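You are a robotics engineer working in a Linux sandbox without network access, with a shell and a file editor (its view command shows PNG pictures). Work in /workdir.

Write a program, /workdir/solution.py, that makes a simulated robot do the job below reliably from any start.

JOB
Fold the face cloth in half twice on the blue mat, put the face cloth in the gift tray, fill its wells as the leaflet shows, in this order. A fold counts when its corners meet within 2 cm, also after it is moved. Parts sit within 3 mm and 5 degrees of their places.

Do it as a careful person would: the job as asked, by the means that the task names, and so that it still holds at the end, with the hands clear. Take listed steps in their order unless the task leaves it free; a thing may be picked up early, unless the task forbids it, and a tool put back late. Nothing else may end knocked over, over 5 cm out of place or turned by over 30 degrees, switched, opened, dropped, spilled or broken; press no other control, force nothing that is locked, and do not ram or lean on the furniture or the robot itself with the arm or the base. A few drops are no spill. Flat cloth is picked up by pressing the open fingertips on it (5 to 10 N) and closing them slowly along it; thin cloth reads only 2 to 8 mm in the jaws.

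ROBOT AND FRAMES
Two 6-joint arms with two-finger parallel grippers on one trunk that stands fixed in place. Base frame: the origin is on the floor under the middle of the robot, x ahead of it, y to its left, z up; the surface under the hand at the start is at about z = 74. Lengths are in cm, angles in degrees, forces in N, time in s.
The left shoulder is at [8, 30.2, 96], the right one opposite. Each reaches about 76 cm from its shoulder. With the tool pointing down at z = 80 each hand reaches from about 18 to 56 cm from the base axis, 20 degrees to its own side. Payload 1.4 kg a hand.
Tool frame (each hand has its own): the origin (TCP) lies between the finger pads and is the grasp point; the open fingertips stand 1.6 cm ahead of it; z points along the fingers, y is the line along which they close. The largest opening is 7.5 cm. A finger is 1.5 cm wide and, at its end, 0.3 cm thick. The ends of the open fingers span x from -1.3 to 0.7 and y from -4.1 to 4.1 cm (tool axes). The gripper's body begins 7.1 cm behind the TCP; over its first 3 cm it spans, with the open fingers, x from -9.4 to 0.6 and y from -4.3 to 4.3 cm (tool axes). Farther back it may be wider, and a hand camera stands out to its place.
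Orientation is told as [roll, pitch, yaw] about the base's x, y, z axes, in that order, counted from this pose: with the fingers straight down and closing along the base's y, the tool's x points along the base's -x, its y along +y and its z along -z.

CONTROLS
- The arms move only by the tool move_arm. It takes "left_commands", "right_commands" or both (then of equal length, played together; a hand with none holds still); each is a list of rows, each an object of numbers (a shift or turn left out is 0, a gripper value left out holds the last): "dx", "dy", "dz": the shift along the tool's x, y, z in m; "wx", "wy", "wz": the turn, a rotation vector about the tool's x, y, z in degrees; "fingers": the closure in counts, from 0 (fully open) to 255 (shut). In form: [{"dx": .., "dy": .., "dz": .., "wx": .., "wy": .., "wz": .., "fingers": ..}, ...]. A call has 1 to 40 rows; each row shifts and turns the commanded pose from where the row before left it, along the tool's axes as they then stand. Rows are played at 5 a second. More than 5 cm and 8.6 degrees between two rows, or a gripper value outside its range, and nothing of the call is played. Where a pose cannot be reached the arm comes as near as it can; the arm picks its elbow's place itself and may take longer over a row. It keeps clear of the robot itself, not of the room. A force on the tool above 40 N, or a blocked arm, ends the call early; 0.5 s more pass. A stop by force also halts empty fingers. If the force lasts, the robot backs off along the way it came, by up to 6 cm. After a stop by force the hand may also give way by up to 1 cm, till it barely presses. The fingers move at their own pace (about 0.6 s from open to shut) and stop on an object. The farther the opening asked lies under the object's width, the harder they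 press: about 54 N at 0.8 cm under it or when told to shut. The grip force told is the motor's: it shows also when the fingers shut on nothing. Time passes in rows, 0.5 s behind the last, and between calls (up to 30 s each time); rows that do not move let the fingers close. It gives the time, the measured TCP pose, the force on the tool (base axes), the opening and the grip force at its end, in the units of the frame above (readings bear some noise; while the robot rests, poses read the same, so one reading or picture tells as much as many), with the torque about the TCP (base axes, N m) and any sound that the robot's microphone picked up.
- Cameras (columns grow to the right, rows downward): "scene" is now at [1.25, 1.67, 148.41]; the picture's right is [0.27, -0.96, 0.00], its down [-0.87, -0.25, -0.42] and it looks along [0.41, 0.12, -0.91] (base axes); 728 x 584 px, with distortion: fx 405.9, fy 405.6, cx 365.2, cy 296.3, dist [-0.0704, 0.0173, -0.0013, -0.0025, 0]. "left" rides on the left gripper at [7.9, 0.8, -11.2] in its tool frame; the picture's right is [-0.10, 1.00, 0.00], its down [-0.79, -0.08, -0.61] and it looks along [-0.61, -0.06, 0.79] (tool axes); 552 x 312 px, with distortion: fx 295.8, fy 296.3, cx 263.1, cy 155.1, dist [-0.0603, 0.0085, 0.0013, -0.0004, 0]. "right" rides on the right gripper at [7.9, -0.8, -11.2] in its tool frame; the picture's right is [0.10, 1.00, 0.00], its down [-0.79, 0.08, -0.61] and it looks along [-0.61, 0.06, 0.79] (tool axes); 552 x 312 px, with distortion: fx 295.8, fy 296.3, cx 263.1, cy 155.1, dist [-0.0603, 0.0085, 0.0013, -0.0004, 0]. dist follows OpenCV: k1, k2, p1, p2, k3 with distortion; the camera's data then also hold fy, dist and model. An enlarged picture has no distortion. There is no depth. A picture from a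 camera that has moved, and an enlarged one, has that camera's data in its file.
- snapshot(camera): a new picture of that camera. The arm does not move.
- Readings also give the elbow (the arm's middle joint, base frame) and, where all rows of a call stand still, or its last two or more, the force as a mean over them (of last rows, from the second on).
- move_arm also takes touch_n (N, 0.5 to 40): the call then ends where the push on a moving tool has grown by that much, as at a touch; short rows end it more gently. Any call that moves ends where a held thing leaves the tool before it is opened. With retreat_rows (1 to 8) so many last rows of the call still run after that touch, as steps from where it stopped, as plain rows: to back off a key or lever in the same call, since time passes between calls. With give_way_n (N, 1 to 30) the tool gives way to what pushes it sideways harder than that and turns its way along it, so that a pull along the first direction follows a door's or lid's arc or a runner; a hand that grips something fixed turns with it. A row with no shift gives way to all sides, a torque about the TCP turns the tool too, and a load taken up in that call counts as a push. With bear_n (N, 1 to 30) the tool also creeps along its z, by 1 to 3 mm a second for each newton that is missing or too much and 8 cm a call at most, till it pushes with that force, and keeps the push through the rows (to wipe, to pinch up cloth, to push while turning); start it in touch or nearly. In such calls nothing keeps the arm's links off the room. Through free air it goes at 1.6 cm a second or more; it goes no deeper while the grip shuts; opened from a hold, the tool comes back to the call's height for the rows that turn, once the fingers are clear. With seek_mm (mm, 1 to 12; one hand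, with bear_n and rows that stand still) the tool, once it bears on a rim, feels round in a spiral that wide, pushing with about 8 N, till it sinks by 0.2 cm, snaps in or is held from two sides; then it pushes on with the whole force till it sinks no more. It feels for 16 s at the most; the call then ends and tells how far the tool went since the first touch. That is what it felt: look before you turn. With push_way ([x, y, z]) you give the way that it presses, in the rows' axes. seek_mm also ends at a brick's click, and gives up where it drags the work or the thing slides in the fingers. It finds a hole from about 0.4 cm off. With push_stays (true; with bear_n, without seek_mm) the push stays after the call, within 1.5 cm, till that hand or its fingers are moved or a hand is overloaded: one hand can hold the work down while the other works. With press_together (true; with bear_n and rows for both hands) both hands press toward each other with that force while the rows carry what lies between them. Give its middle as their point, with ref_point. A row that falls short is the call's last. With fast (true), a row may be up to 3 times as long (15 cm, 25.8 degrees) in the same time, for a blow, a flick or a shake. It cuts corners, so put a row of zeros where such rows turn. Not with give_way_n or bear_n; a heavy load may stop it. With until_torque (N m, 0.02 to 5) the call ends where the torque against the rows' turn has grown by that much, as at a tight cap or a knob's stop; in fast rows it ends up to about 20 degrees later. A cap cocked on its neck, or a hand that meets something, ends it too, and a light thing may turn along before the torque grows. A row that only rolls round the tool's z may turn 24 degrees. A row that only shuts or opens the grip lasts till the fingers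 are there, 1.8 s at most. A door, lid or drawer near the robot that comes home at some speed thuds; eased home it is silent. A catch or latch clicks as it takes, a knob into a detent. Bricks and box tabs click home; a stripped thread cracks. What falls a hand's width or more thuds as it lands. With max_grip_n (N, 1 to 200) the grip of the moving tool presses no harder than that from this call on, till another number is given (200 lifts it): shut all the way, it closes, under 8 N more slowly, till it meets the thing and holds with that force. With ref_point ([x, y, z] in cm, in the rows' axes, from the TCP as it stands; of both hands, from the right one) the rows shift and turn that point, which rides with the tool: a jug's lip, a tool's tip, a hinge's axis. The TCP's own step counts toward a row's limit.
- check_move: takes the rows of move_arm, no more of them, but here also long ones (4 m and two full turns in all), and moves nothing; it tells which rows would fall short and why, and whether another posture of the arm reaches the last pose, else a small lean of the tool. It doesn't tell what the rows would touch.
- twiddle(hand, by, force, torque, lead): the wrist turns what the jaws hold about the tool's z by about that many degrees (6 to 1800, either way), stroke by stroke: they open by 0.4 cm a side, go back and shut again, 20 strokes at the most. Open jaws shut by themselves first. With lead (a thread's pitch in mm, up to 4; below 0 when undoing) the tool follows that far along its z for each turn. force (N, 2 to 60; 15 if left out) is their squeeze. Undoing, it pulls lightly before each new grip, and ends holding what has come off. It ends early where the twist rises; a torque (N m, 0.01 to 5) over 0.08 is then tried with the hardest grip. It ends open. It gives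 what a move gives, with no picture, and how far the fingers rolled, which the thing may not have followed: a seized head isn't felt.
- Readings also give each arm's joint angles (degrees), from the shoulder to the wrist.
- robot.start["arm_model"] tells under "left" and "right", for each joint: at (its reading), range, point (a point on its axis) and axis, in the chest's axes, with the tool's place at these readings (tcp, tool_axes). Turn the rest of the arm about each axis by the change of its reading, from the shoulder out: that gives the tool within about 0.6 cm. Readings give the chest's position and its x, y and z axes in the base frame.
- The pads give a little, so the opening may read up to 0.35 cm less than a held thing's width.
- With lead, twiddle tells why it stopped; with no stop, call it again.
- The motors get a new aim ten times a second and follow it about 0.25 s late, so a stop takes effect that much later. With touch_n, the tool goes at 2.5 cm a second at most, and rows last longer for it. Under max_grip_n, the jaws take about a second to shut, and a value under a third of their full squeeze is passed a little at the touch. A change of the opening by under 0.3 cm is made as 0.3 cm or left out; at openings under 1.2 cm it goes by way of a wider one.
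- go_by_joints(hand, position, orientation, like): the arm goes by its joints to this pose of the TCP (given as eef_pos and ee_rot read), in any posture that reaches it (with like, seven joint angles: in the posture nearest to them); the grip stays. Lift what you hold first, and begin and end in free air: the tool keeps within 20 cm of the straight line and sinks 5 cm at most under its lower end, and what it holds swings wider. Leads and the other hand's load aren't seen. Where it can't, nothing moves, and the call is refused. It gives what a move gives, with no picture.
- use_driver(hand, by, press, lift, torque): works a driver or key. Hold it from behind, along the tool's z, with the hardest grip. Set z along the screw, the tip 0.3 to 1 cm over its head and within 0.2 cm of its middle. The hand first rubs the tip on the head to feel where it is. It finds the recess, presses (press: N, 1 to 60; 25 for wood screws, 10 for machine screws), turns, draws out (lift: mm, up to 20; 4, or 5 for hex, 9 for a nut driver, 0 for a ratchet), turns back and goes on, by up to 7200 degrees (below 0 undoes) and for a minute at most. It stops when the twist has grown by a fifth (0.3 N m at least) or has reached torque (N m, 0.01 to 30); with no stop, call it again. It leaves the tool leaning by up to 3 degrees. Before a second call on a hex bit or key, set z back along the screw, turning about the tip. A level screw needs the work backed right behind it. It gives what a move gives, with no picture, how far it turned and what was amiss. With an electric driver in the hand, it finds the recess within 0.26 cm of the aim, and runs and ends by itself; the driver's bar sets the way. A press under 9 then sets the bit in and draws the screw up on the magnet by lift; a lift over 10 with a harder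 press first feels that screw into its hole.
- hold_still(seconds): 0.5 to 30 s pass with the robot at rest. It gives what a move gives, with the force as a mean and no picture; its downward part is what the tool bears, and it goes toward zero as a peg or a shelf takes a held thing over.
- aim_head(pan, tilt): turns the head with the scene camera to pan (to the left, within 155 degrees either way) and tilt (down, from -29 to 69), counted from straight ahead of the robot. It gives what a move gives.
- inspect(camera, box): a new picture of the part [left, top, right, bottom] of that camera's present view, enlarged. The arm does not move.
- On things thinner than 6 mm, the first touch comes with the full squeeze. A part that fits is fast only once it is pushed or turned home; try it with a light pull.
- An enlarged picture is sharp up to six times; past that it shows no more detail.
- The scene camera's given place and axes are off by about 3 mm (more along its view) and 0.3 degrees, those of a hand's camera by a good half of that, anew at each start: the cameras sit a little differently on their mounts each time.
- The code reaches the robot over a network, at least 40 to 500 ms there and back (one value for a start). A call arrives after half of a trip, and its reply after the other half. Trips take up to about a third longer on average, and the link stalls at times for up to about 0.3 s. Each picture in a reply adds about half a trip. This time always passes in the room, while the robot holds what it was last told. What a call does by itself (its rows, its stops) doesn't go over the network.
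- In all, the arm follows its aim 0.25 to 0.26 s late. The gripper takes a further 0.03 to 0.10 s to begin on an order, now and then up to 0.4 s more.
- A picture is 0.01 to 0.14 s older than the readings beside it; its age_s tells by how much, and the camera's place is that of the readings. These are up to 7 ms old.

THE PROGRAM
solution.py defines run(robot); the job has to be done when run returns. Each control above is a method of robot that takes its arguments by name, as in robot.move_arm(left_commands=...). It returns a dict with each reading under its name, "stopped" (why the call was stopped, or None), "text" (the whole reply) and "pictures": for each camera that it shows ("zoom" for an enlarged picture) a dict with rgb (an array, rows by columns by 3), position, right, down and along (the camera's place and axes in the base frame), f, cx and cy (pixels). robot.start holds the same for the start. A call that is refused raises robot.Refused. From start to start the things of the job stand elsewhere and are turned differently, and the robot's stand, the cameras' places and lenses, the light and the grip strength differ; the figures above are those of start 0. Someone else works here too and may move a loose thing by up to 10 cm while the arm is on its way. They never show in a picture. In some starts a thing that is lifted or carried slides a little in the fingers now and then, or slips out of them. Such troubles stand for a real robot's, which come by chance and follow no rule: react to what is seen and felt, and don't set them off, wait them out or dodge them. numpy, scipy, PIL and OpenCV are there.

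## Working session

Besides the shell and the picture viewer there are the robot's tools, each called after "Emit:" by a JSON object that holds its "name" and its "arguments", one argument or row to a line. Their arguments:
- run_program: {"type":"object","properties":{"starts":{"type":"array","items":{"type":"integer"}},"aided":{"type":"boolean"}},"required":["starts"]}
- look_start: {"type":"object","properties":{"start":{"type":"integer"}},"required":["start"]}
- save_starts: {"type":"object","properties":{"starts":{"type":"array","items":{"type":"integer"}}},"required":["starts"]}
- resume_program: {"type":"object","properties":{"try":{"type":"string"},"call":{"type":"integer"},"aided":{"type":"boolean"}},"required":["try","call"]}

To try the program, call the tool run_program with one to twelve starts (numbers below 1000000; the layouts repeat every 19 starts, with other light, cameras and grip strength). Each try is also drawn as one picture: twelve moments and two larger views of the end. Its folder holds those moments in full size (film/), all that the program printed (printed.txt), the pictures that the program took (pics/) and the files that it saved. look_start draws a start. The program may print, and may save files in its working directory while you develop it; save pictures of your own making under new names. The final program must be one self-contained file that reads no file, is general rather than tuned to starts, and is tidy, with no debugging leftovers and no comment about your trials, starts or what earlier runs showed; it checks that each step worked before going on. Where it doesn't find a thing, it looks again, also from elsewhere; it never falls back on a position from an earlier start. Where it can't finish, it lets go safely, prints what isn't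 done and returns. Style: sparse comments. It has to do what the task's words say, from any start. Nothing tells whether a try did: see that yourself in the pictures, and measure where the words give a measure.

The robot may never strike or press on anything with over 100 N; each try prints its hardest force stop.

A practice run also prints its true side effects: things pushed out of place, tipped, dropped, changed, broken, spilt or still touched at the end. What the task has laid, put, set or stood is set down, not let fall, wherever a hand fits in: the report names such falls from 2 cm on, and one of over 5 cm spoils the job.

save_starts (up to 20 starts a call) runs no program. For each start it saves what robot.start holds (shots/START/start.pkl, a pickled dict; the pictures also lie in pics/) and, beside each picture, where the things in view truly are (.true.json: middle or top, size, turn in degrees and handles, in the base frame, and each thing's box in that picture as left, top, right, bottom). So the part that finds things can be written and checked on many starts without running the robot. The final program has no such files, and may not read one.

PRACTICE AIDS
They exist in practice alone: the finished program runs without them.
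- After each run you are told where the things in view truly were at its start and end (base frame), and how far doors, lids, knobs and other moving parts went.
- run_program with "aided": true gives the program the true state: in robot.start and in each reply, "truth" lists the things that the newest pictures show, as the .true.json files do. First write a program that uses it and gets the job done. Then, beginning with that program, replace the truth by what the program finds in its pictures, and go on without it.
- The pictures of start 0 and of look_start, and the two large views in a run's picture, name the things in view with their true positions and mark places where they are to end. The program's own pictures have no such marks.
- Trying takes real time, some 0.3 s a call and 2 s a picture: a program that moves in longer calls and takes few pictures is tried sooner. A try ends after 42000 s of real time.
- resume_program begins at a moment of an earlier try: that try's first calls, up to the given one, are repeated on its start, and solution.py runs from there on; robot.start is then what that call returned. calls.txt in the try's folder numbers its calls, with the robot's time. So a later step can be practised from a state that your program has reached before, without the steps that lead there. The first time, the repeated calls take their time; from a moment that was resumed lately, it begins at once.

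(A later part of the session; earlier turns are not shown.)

```bash
cd /workdir; cat exp/log.py exp/e8.py exp/r1.py tools/res.sh tools/cl.py tools/fake.py tools/t24.py tools/lib.py tools/mk.sh
```

```text
import pickle, time, traceback
np.set_printoptions(precision=1, suppress=True, linewidth=200)
TRAYS = {0: [43.5, -9.1], 1: [34.8, -13.6], 2: [33.3, 1.6], 3: [38.1, -16.0], 4: [35.0, -18.1], 5: [38.8, -7.8], 6: [37.2, -21.2], 7: [36.2, -16.1], 8: [38.7, -21.5], 9: [35.4, -2.5], 10: [47.1, -3.0], 11: [32.5, -17.3], 12: [42.7, 0.9], 13: [35.2, -19.8], 14: [35.6, -18.7], 15: [36.8, -6.4], 16: [33.3, -14.8], 17: [33.2, -5.3], 18: [35.6, -12.1]}
ARM_MODEL = {'left': {'at': [-7.2, 15.17, 0.0, 92.04, 72.65, 90.25, -7.48], 'range': [[-148.0, 173.0], [-88.0, 118.0], [0.0, 0.0], [2.0, 175.0], [-88.0, 88.0], [2.0, 178.0], [-118.0, 118.0]], 'point': [[6.0, 30.0, -4.09], [7.98, 30.25, 0.0], [7.98, 30.25, 0.0], [14.84, 31.11, 25.48], [39.82, 34.27, 23.96], [43.76, 34.77, 16.57], [39.85, 34.29, 13.03]], 'axis': [[0.0, 0.0, -1.0], [-0.1253, 0.9921, 0.0], [0.0, 0.0, 0.0], [-0.1253, 0.9921, 0.0], [-0.1253, 0.9921, 0.0], [0.9921, 0.1253, 0.0025], [-0.0019, -0.0046, 1.0]], 'slides': [False, False, False, False, False, False, False], 'tcp': [35.47, 34.37, -0.08], 'tool_axes': [[-1.0, 0.0049, -0.0019], [0.0049, 1.0, 0.0046], [0.0019, 0.0046, -1.0]]}, 'right': {'at': [49.86, 28.6, 0.0, 73.27, 77.72, 89.64, 49.62], 'range': [[-148.0, 173.0], [-88.0, 118.0], [0.0, 0.0], [2.0, 175.0], [-88.0, 88.0], [2.0, 178.0], [-118.0, 118.0]], 'point': [[6.0, -30.0, -4.09], [7.29, -28.47, 0.0], [7.29, -28.47, 0.0], [15.43, -18.81, 23.18], [31.68, 0.46, 24.01], [34.27, 3.52, 16.64], [31.72, 0.54, 13.08]], 'axis': [[0.0, 0.0, 1.0], [-0.7645, 0.6446, 0.0], [0.0, 0.0, 0.0], [-0.7645, 0.6446, 0.0], [-0.7645, 0.6446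, 0.0], [-0.6446, -0.7645, -0.0072], [-0.0001, 0.0096, -1.0]], 'slides': [False, False, False, False, False, False, False], 'tcp': [27.32, 0.64, -0.01], 'tool_axes': [[-1.0, -0.0042, 0.0001], [-0.0042, 0.9999, 0.0096], [-0.0001, 0.0096, -1.0]]}}
T0, STATE, LOG = time.time(), {'time': 0, 'truth': {}}, []


def log(*a):
    with open('log.txt', 'a') as f:
        print('%4.0f/%4.0f' % (STATE['time'], time.time() - T0), *a, file=f)


def remember(reply):
    STATE['time'], STATE['reply'] = reply.get('time', STATE['time']), reply
    for t in reply.get('truth', []):
        if 'centre' in t:
            STATE['truth'][t['name']] = dict(t, time=STATE['time'])


def cloth():
    t = STATE['truth'].get('face cloth')
    return '' if not t else str(t['own_corners']).replace(', ', ',') + ' o%.2f t%.1f' % (t['lies_open'], t['top_z']) + ' (old)' * (t['time'] < STATE['time'] - 1)


def mismatch():
    t = STATE['truth'].get('face cloth')
    if not t:
        return ''
    c = np.array(t['own_corners'])[:, :2]
    return ' '.join('%d%d:%.1f' % (i, j, dist(c[i], c[j])) for i, j in ((0, 3), (1, 2), (0, 1), (2, 3), (0, 2), (1, 3)) if dist(c[i], c[j]) < 12)


_note, _play = Body.note, Body.play


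def note(self, reply):
    remember(reply)
    return _note(self, reply)


def play(self, rows, may_stop=False, **options):
    try:
        return _play(self, rows, may_stop, **options)
    finally:
        r = STATE['reply']
        log('  ', '%dr' % max(map(len, rows.values())), *(k for k in options if k != 'push_way'), r['stopped'] or '',
            *('%s%s e%s Fz%.0f o%.2f' % (h.name[0], h.p, (10 * (h.p - h.aim[0])).round().astype(int), r[h.name + '_force'][2], h.opening) for h in rows),
            cloth() if STATE.get('cloth') else '')


Body.note, Body.play = note, play


def traced(cls, *names):
    for name in names:
        def wrapper(self, *a, _f=getattr(cls, name), _n=name, **k):
            log('>', _n)
            out = _f(self, *a, **k)
            if out is not None:
                log('<', _n, str(out).replace('\n', '')[:200])
            return out
        setattr(cls, name, wrapper)


def layout(robot):
    remember(robot.start)
    robot.start.setdefault('arm_model', ARM_MODEL)
    t = STATE['truth'].get('gift tray')
    return min(TRAYS, key=lambda n: dist(TRAYS[n], t['centre'][:2])) if t else -1

traced(Folder,'pinch','tug','laid_corners','let_go','quad','crease_misses')
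traced(Worker,'view_tray')
VAR={8:dict(STACK_DEPTH=6.),1:dict(STACK_AT=.7,STACK_DEPTH=4.5),0:dict(STACK_AT=1.,STACK_TURN=45,STACK_DEPTH=5.5),13:dict(STACK_AT=.6,STACK_DEPTH=4.,STACK_TIP=30.),12:dict(STACK_SIDE=3,STACK_AT=.35,STACK_DEPTH=5.),4:dict(STACK_AT=.65,STACK_DEPTH=5.5,STACK_TIP=18.)}
def hung(self):
    w=self.worker;log('hung',cloth());w.zoom(w.view,np.array([h.p+d for h in w.hands if h.opening<2 for d in grid((-12,12),(-12,12),(0,74-h.p[2]))]))
Folder.hung=hung
def save(w,f):
    pickle.dump({'%.1f'%STATE['time']:([h.fault.tolist() for h in w.hands],f.ahead)},open('state.pkl','ab'))
def run(robot):
    n=layout(robot);w=Worker(robot);f=Folder(w)
    w.park();w.look();n=layout(robot) if n<0 else n;f.__dict__.update(VAR.get(n,{}));log('layout',n,VAR.get(n))
    w.find_tray();w.find_board();w.find_goods()
    log('offset',w.tray.pose[:2]-STATE['truth']['gift tray']['centre'][:2])
    w.calibrate();log(*[(len(h.looks),h.fault[:6]) for h in w.hands]);w.find_goods()
    STATE['cloth']=1
    try:
        for step in (f.fold_once,f.fold_twice,f.to_tray):
            w.find_tray();step();w.snap();save(w,f);log('==',step.__name__,cloth(),mismatch());print(step.__name__,mismatch())
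    except Exception as e:
        log(traceback.format_exc());print(repr(e))
    w.zoom(w.view,np.array(STATE['truth']['face cloth']['centre'])+grid((-12,12),(-12,12),[0]))

traced(Folder,'pinch','let_go','quad')
def hung(self):
    w=self.worker;log('hung',cloth());w.zoom(w.view,np.array([h.p+d for h in w.hands if h.opening<2 for d in grid((-12,12),(-12,12),(0,74-h.p[2]))]))
Folder.hung=hung
def rel(f):
    c=np.array(STATE['truth']['face cloth']['own_corners']);M=np.array([way(f.ahead),way(f.ahead+90),UP])
    return ' '.join('%d-%d%s'%(i,j,M@(c[i]-c[j])) for i,j in ((3,0),(2,1),(1,0),(2,3)) if dist(c[i],c[j])<12)
def run(robot):
    layout(robot);w=Worker(robot);f=Folder(w);f.__dict__.update(VAR);f.ahead=SAVED[1]
    for h,x in zip(w.hands,SAVED[0]): h.fault=np.array(x);h.read(robot.start);h.resync()
    w.look();w.find_tray();w.find_board();w.find_goods();STATE['cloth']=1;log(VAR);print(rel(f))
    try:
        for step in STEPS:
            getattr(f,step)();w.snap();log('==',step,cloth(),mismatch());print(rel(f))
    except Exception as e:
        log(traceback.format_exc());print(repr(e))
    w.zoom(w.view,np.array(STATE['truth']['face cloth']['centre'])+grid((-12,12),(-12,12),[0]))
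#!/bin/bash
# res.sh TRY 'dict(...)' 'steps' [exp]
cd /workdir; python3 - "$@" <<'P' > exp/_r.py
import sys,pickle
a=sys.argv;d=pickle.load(open('runs/%s/state.pkl'%a[1],'rb'))
print('\nSAVED=',repr(([[round(x,4) for x in f] for f in list(d.values())[0][0]],float(list(d.values())[0][1]))));print('VAR=',a[2]);print('STEPS=',repr(a[3].split()));print(open(a[4] if len(a)>4 else 'exp/r1.py').read())
P
tools/mk.sh exp/_r.py
"""cloth corners through a run, in the frame of the first fold (a ahead, l left)"""
import sys,re,ast,numpy as np
np.set_printoptions(precision=1,suppress=True,linewidth=220)
def show(run,frm='hung',to=None):
    L=open(f'/workdir/runs/{run}/log.txt').read().split('\n')
    C=lambda l:(lambda m:np.array(ast.literal_eval(m.group(0))) if m else None)(re.search(r'\[\[[-\d.,\[\]]+\]\]',l))
    k=[i for i,l in enumerate(L) if '> laid' in l]
    c=C(L[k[0]-1]) if k else np.array([[0,1,0],[0,0,0]])
    e=(c[0]-c[1])[:2];e/=np.linalg.norm(e);M=np.array([[e[1],-e[0]],e]);o=(c[0]+c[1])[:2]/2
    f=lambda p:'%5.1f %5.1f %3.1f'%(*(M@(np.array(p[:2])-o)),p[2]-74)
    on=False
    for l in L:
        on=on or frm in l
        if not on: continue
        c=C(l)
        hs=' '.join('%s(%s) F%s o%s'%(m[0],f([float(x) for x in m[1].split()]),m[2],m[3]) for m in re.findall(r'([lr])\[([-\d. ]+)\] e\[[^\]]*\] Fz(-?\d+) o([\d.]+)',l))
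        if c is not None: print(l[:4],re.match(r'\s*(\S+ ?\w*)',l[10:]).group(1)[:12].ljust(10),' |'.join(f(p) for p in c),hs,l[l.find('03:'):] if '03:' in l else '')
        elif "crease_m" in l and "<" in l: print(l[10:60])
        elif "<" in l: print(l[10:22],np.array([M@(np.array([float(x) for x in p.split()])-o) for p in re.findall(r'\[([-\d. ]+)\]',l)]).tolist().__repr__()[:0], ' '.join('(%.1f %.1f)'%tuple(M@(np.array([float(x) for x in p.split()[:2]])-o)) for p in re.findall(r'\[([-\d. ]+)\]',l)))
        if to and to in l: break
if __name__=='__main__':
    for r in sys.argv[3:]: print(r);show(r,sys.argv[1],sys.argv[2] if sys.argv[2]!='-' else None)
"""Offline stand-in: a Worker filled from a saved survey, with no robot behind it."""
import sys; sys.path.insert(0,'/workdir/tools')
exec(open('/workdir/tools/t9.py').read().split("if __name__")[0])
load('b_kin','c_motion','g_clothsee','h_room','i_worker','j_cloth')
GOODS=make_goods()
class Robot:
    def __init__(s,n): s.start=pickle.load(open(f'/workdir/shots/{n}/start.pkl','rb'));s.rows=0;s.calls=0
    def move_arm(s,left_commands=None,right_commands=None,**k):
        s.calls+=1;s.rows+=len(left_commands or right_commands);out={'stopped':None}
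        for r in (left_commands or [])+(right_commands or []):
            assert np.linalg.norm([r.get(k,0) for k in('dx','dy','dz')])<.05 and np.linalg.norm([r.get(k,0) for k in('wx','wy','wz')])<8.6,r
        for h in s.w.hands: out.update({h.name+'_eef_pos':h.order[0],h.name+'_ee_rot':to_rpy(h.order[1]),h.name+'_opening':max(h.width,.4)})
        return out
def worker(n):
    d=pickle.load(open(f'/workdir/data/survey{n}.pkl','rb'));r=Robot(n);w=r.w=Worker(r);w.d=d
    r.aim_head=lambda **k:0;w.snap=lambda h=None:asview(d['scene'],View);w.look()
    w.find_wooden=lambda kind,known=None:kind(d['wood'][kind is Board]);w.find_tray();w.find_board()
    f='/workdir/data/found%d.pkl'%n
    if not os.path.exists(f):
        S=Sight(asview(d['goods'],View),w.mat,at(w.board.pose,74));o={}
        for g in GOODS:
            x=seek_good(S,g,w.board,lambda p:(p[:,0]>12)&(p[:,0]<58)&(p[:,1]<82)&(p[:,1]>24))[0];o[g.name]=(x.p,x.R,x.score,x.rest,x.x)
        pickle.dump(o,open(f,'wb'))
    w.found={}
    for g in GOODS:
        p,R,s,rest,x=pickle.load(open(f,'rb'))[g.name];w.found[g.name]=F=Found(g,p,R,s);F.rest,F.x=rest,x;w.room.put(g.name,[F.solid()])
    return w
if __name__=='__main__':
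  for n in range(19):
    w=worker(n);t=time.time();w.park();w.snap=lambda h=None:None;w.fingers_in=lambda *a:None;o=[]
    for h in w.hands:
        def st(hand,view,hid):
            cam=hand.p+hand.R@CAMERA;hand.looks.append(0);o.append('%s r%d d%d z%d'%(hand.name[0],hand.kin.chain(hand.p,hand.R)[0][5],dist(cam,w.tray.world([8,0,0])),cam[2]-74))
        w.sight_tray=st;w.calibrate(h)
    print(n,*o,sep=' | ',end=' ');print(w.robot.rows,'%.1fs'%(time.time()-t))
exec(open("/workdir/tools/fake.py").read().split("\nif __name__")[0])
from multiprocessing import Pool
def stage_ease(w,hand,edge,inward,flip,lean,stages,floor=74):
    e=np.full(len(edge),9.)
    for run,h,tip,op in stages:
        k=e>0
        R=tipped(inward[k]+90*flip,lean,inward[k],tip);p=at(edge[k],floor+h)+way(inward[k])*run-R@FINGERTIP
        if k.any(): e[k]=np.minimum(e[k],w.room.ease(hand,p,R,op))
    return e
def job(n):
    w=worker(n);out=['%2d'%n]
    x = grid(np.arange(max(27, w.mat_front + 4.5), 39, 1.5), np.arange(-2, 38, 0.75), np.arange(-18, 19, 6))
    rim = along(rectangle((8.5, CLOTH_SIDE / 2), (8.5, 0)), 1.5)[0]
    rim = at(x[:, None, :2], MAT_Z) + at(rim, 0) @ turn(UP, x[:, 2]).swapaxes(1, 2)
    gaps = np.minimum(w.room.gap(rim, far=5.0), rim[..., 0].min(1) - w.mat_front + 1)
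    x=x[gaps>min(1.5,gaps.max()-.5)];A=x[:,2];F=Folder(w)
    e1=np.min([np.max([np.min([w.room.ease(h,*F.held_pose(h,x[:,:2],A,st,l),.4) for st in ((-4,28.5),(15.5,10),(3.2,2))],0) for l in (10,20,30)],0) for h in w.hands],0)
    k=e1>min(.6,e1.max()-.1);x,A,e1=x[k],A[k],e1[k]
    for s in (1,-1):
        end=lambda s,a:x[:,:2]+(way(A)*a+way(A+90)*s*14)[:,:2]
        f2=[(1.6,.1,4,5),(4,4,4,.4),(14,9,-8,.4),(23.5,3,-20,4),(26,6.5,-12,4),(26.5,10,5,4)]
        e2=np.array([stage_ease(w,h,end(s,5),A-90*s,fl,l,f2) for h in w.hands for fl in (1,-1) for l in (0,15,30)])
        f3=[(2.6,.7,10,7),(6,4,10,1),(11,9,25,1),(12,15,25,1)]
        lay=[(13.5,14.5,25,1),(13.5,9,25,1),(6,2.2,25,5),(3.5,5.7,17,5),(3,9.7,0,5)]
        e3=[]
        for h in w.hands:
          for fl in (1,-1):
            for l in (0,15,30):
                q=w.tray.pose[2]+np.array([0,90,180,270.]);t=stage_ease(w,h,(w.tray.world(Tray.COMPARTMENT)-way(q)*7)[:,:2],q,fl,l,lay,74.5)
                e3.append(np.minimum(t.max(),stage_ease(w,h,end(-s,7),A+90*s,fl,l,f3)))
        e3=np.array(e3);tot=np.min([e1,e2.max(0),e3.max(0)],0);b=tot.argmax()
        out.append('| side %+d %5.2f %s f1 %.1f f2 %.1f(%s) tr %.1f(%s)'%(s,tot[b],x[b],e1[b],e2[:,b].max(),'lr'[e2[:,b].argmax()//6],e3[:,b].max(),'lr'[e3[:,b].argmax()//6]))
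    return ' '.join(out)
for r in Pool(4).map(job,range(19)): print(r)
import json,pickle,glob,os,sys
from PIL import Image
def load(*fs):
    g=sys._getframe(1).f_globals
    for f in fs: exec(compile(open('/workdir/src/'+f+'.py').read(),f,'exec'),g)
def pic(path):
    import numpy as np
    d=json.load(open(path.replace('.png','.json'))); d['rgb']=np.array(Image.open(path).convert('RGB')); return d
def sheet(ims,cols,path='/workdir/pics/a.png',w=None):
    import numpy as np
    ims=[Image.fromarray(np.asarray(i)) if not isinstance(i,Image.Image) else i for i in ims]
    if w: ims=[i.resize((w,int(i.height*w/i.width)),Image.LANCZOS) for i in ims]
    W=max(i.width for i in ims);rows=[ims[k:k+cols] for k in range(0,len(ims),cols)]
    H=[max(i.height for i in r) for r in rows]
    S=Image.new('RGB',(W*min(cols,len(ims)),sum(H)))
    for j,r in enumerate(rows):
        for k,i in enumerate(r): S.paste(i,(W*k,sum(H[:j])))
    S.save(path)
def asview(d,V):
    v=V.__new__(V); v.__dict__.update(d); return v
#!/bin/bash
# usage: mk.sh exp-file : all sources + logging + that experiment -> solution.py
cd /workdir; cat src/[a-y]_*.py exp/log.py "$@" > solution.py; python3 -m py_compile solution.py && wc -l solution.py
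```

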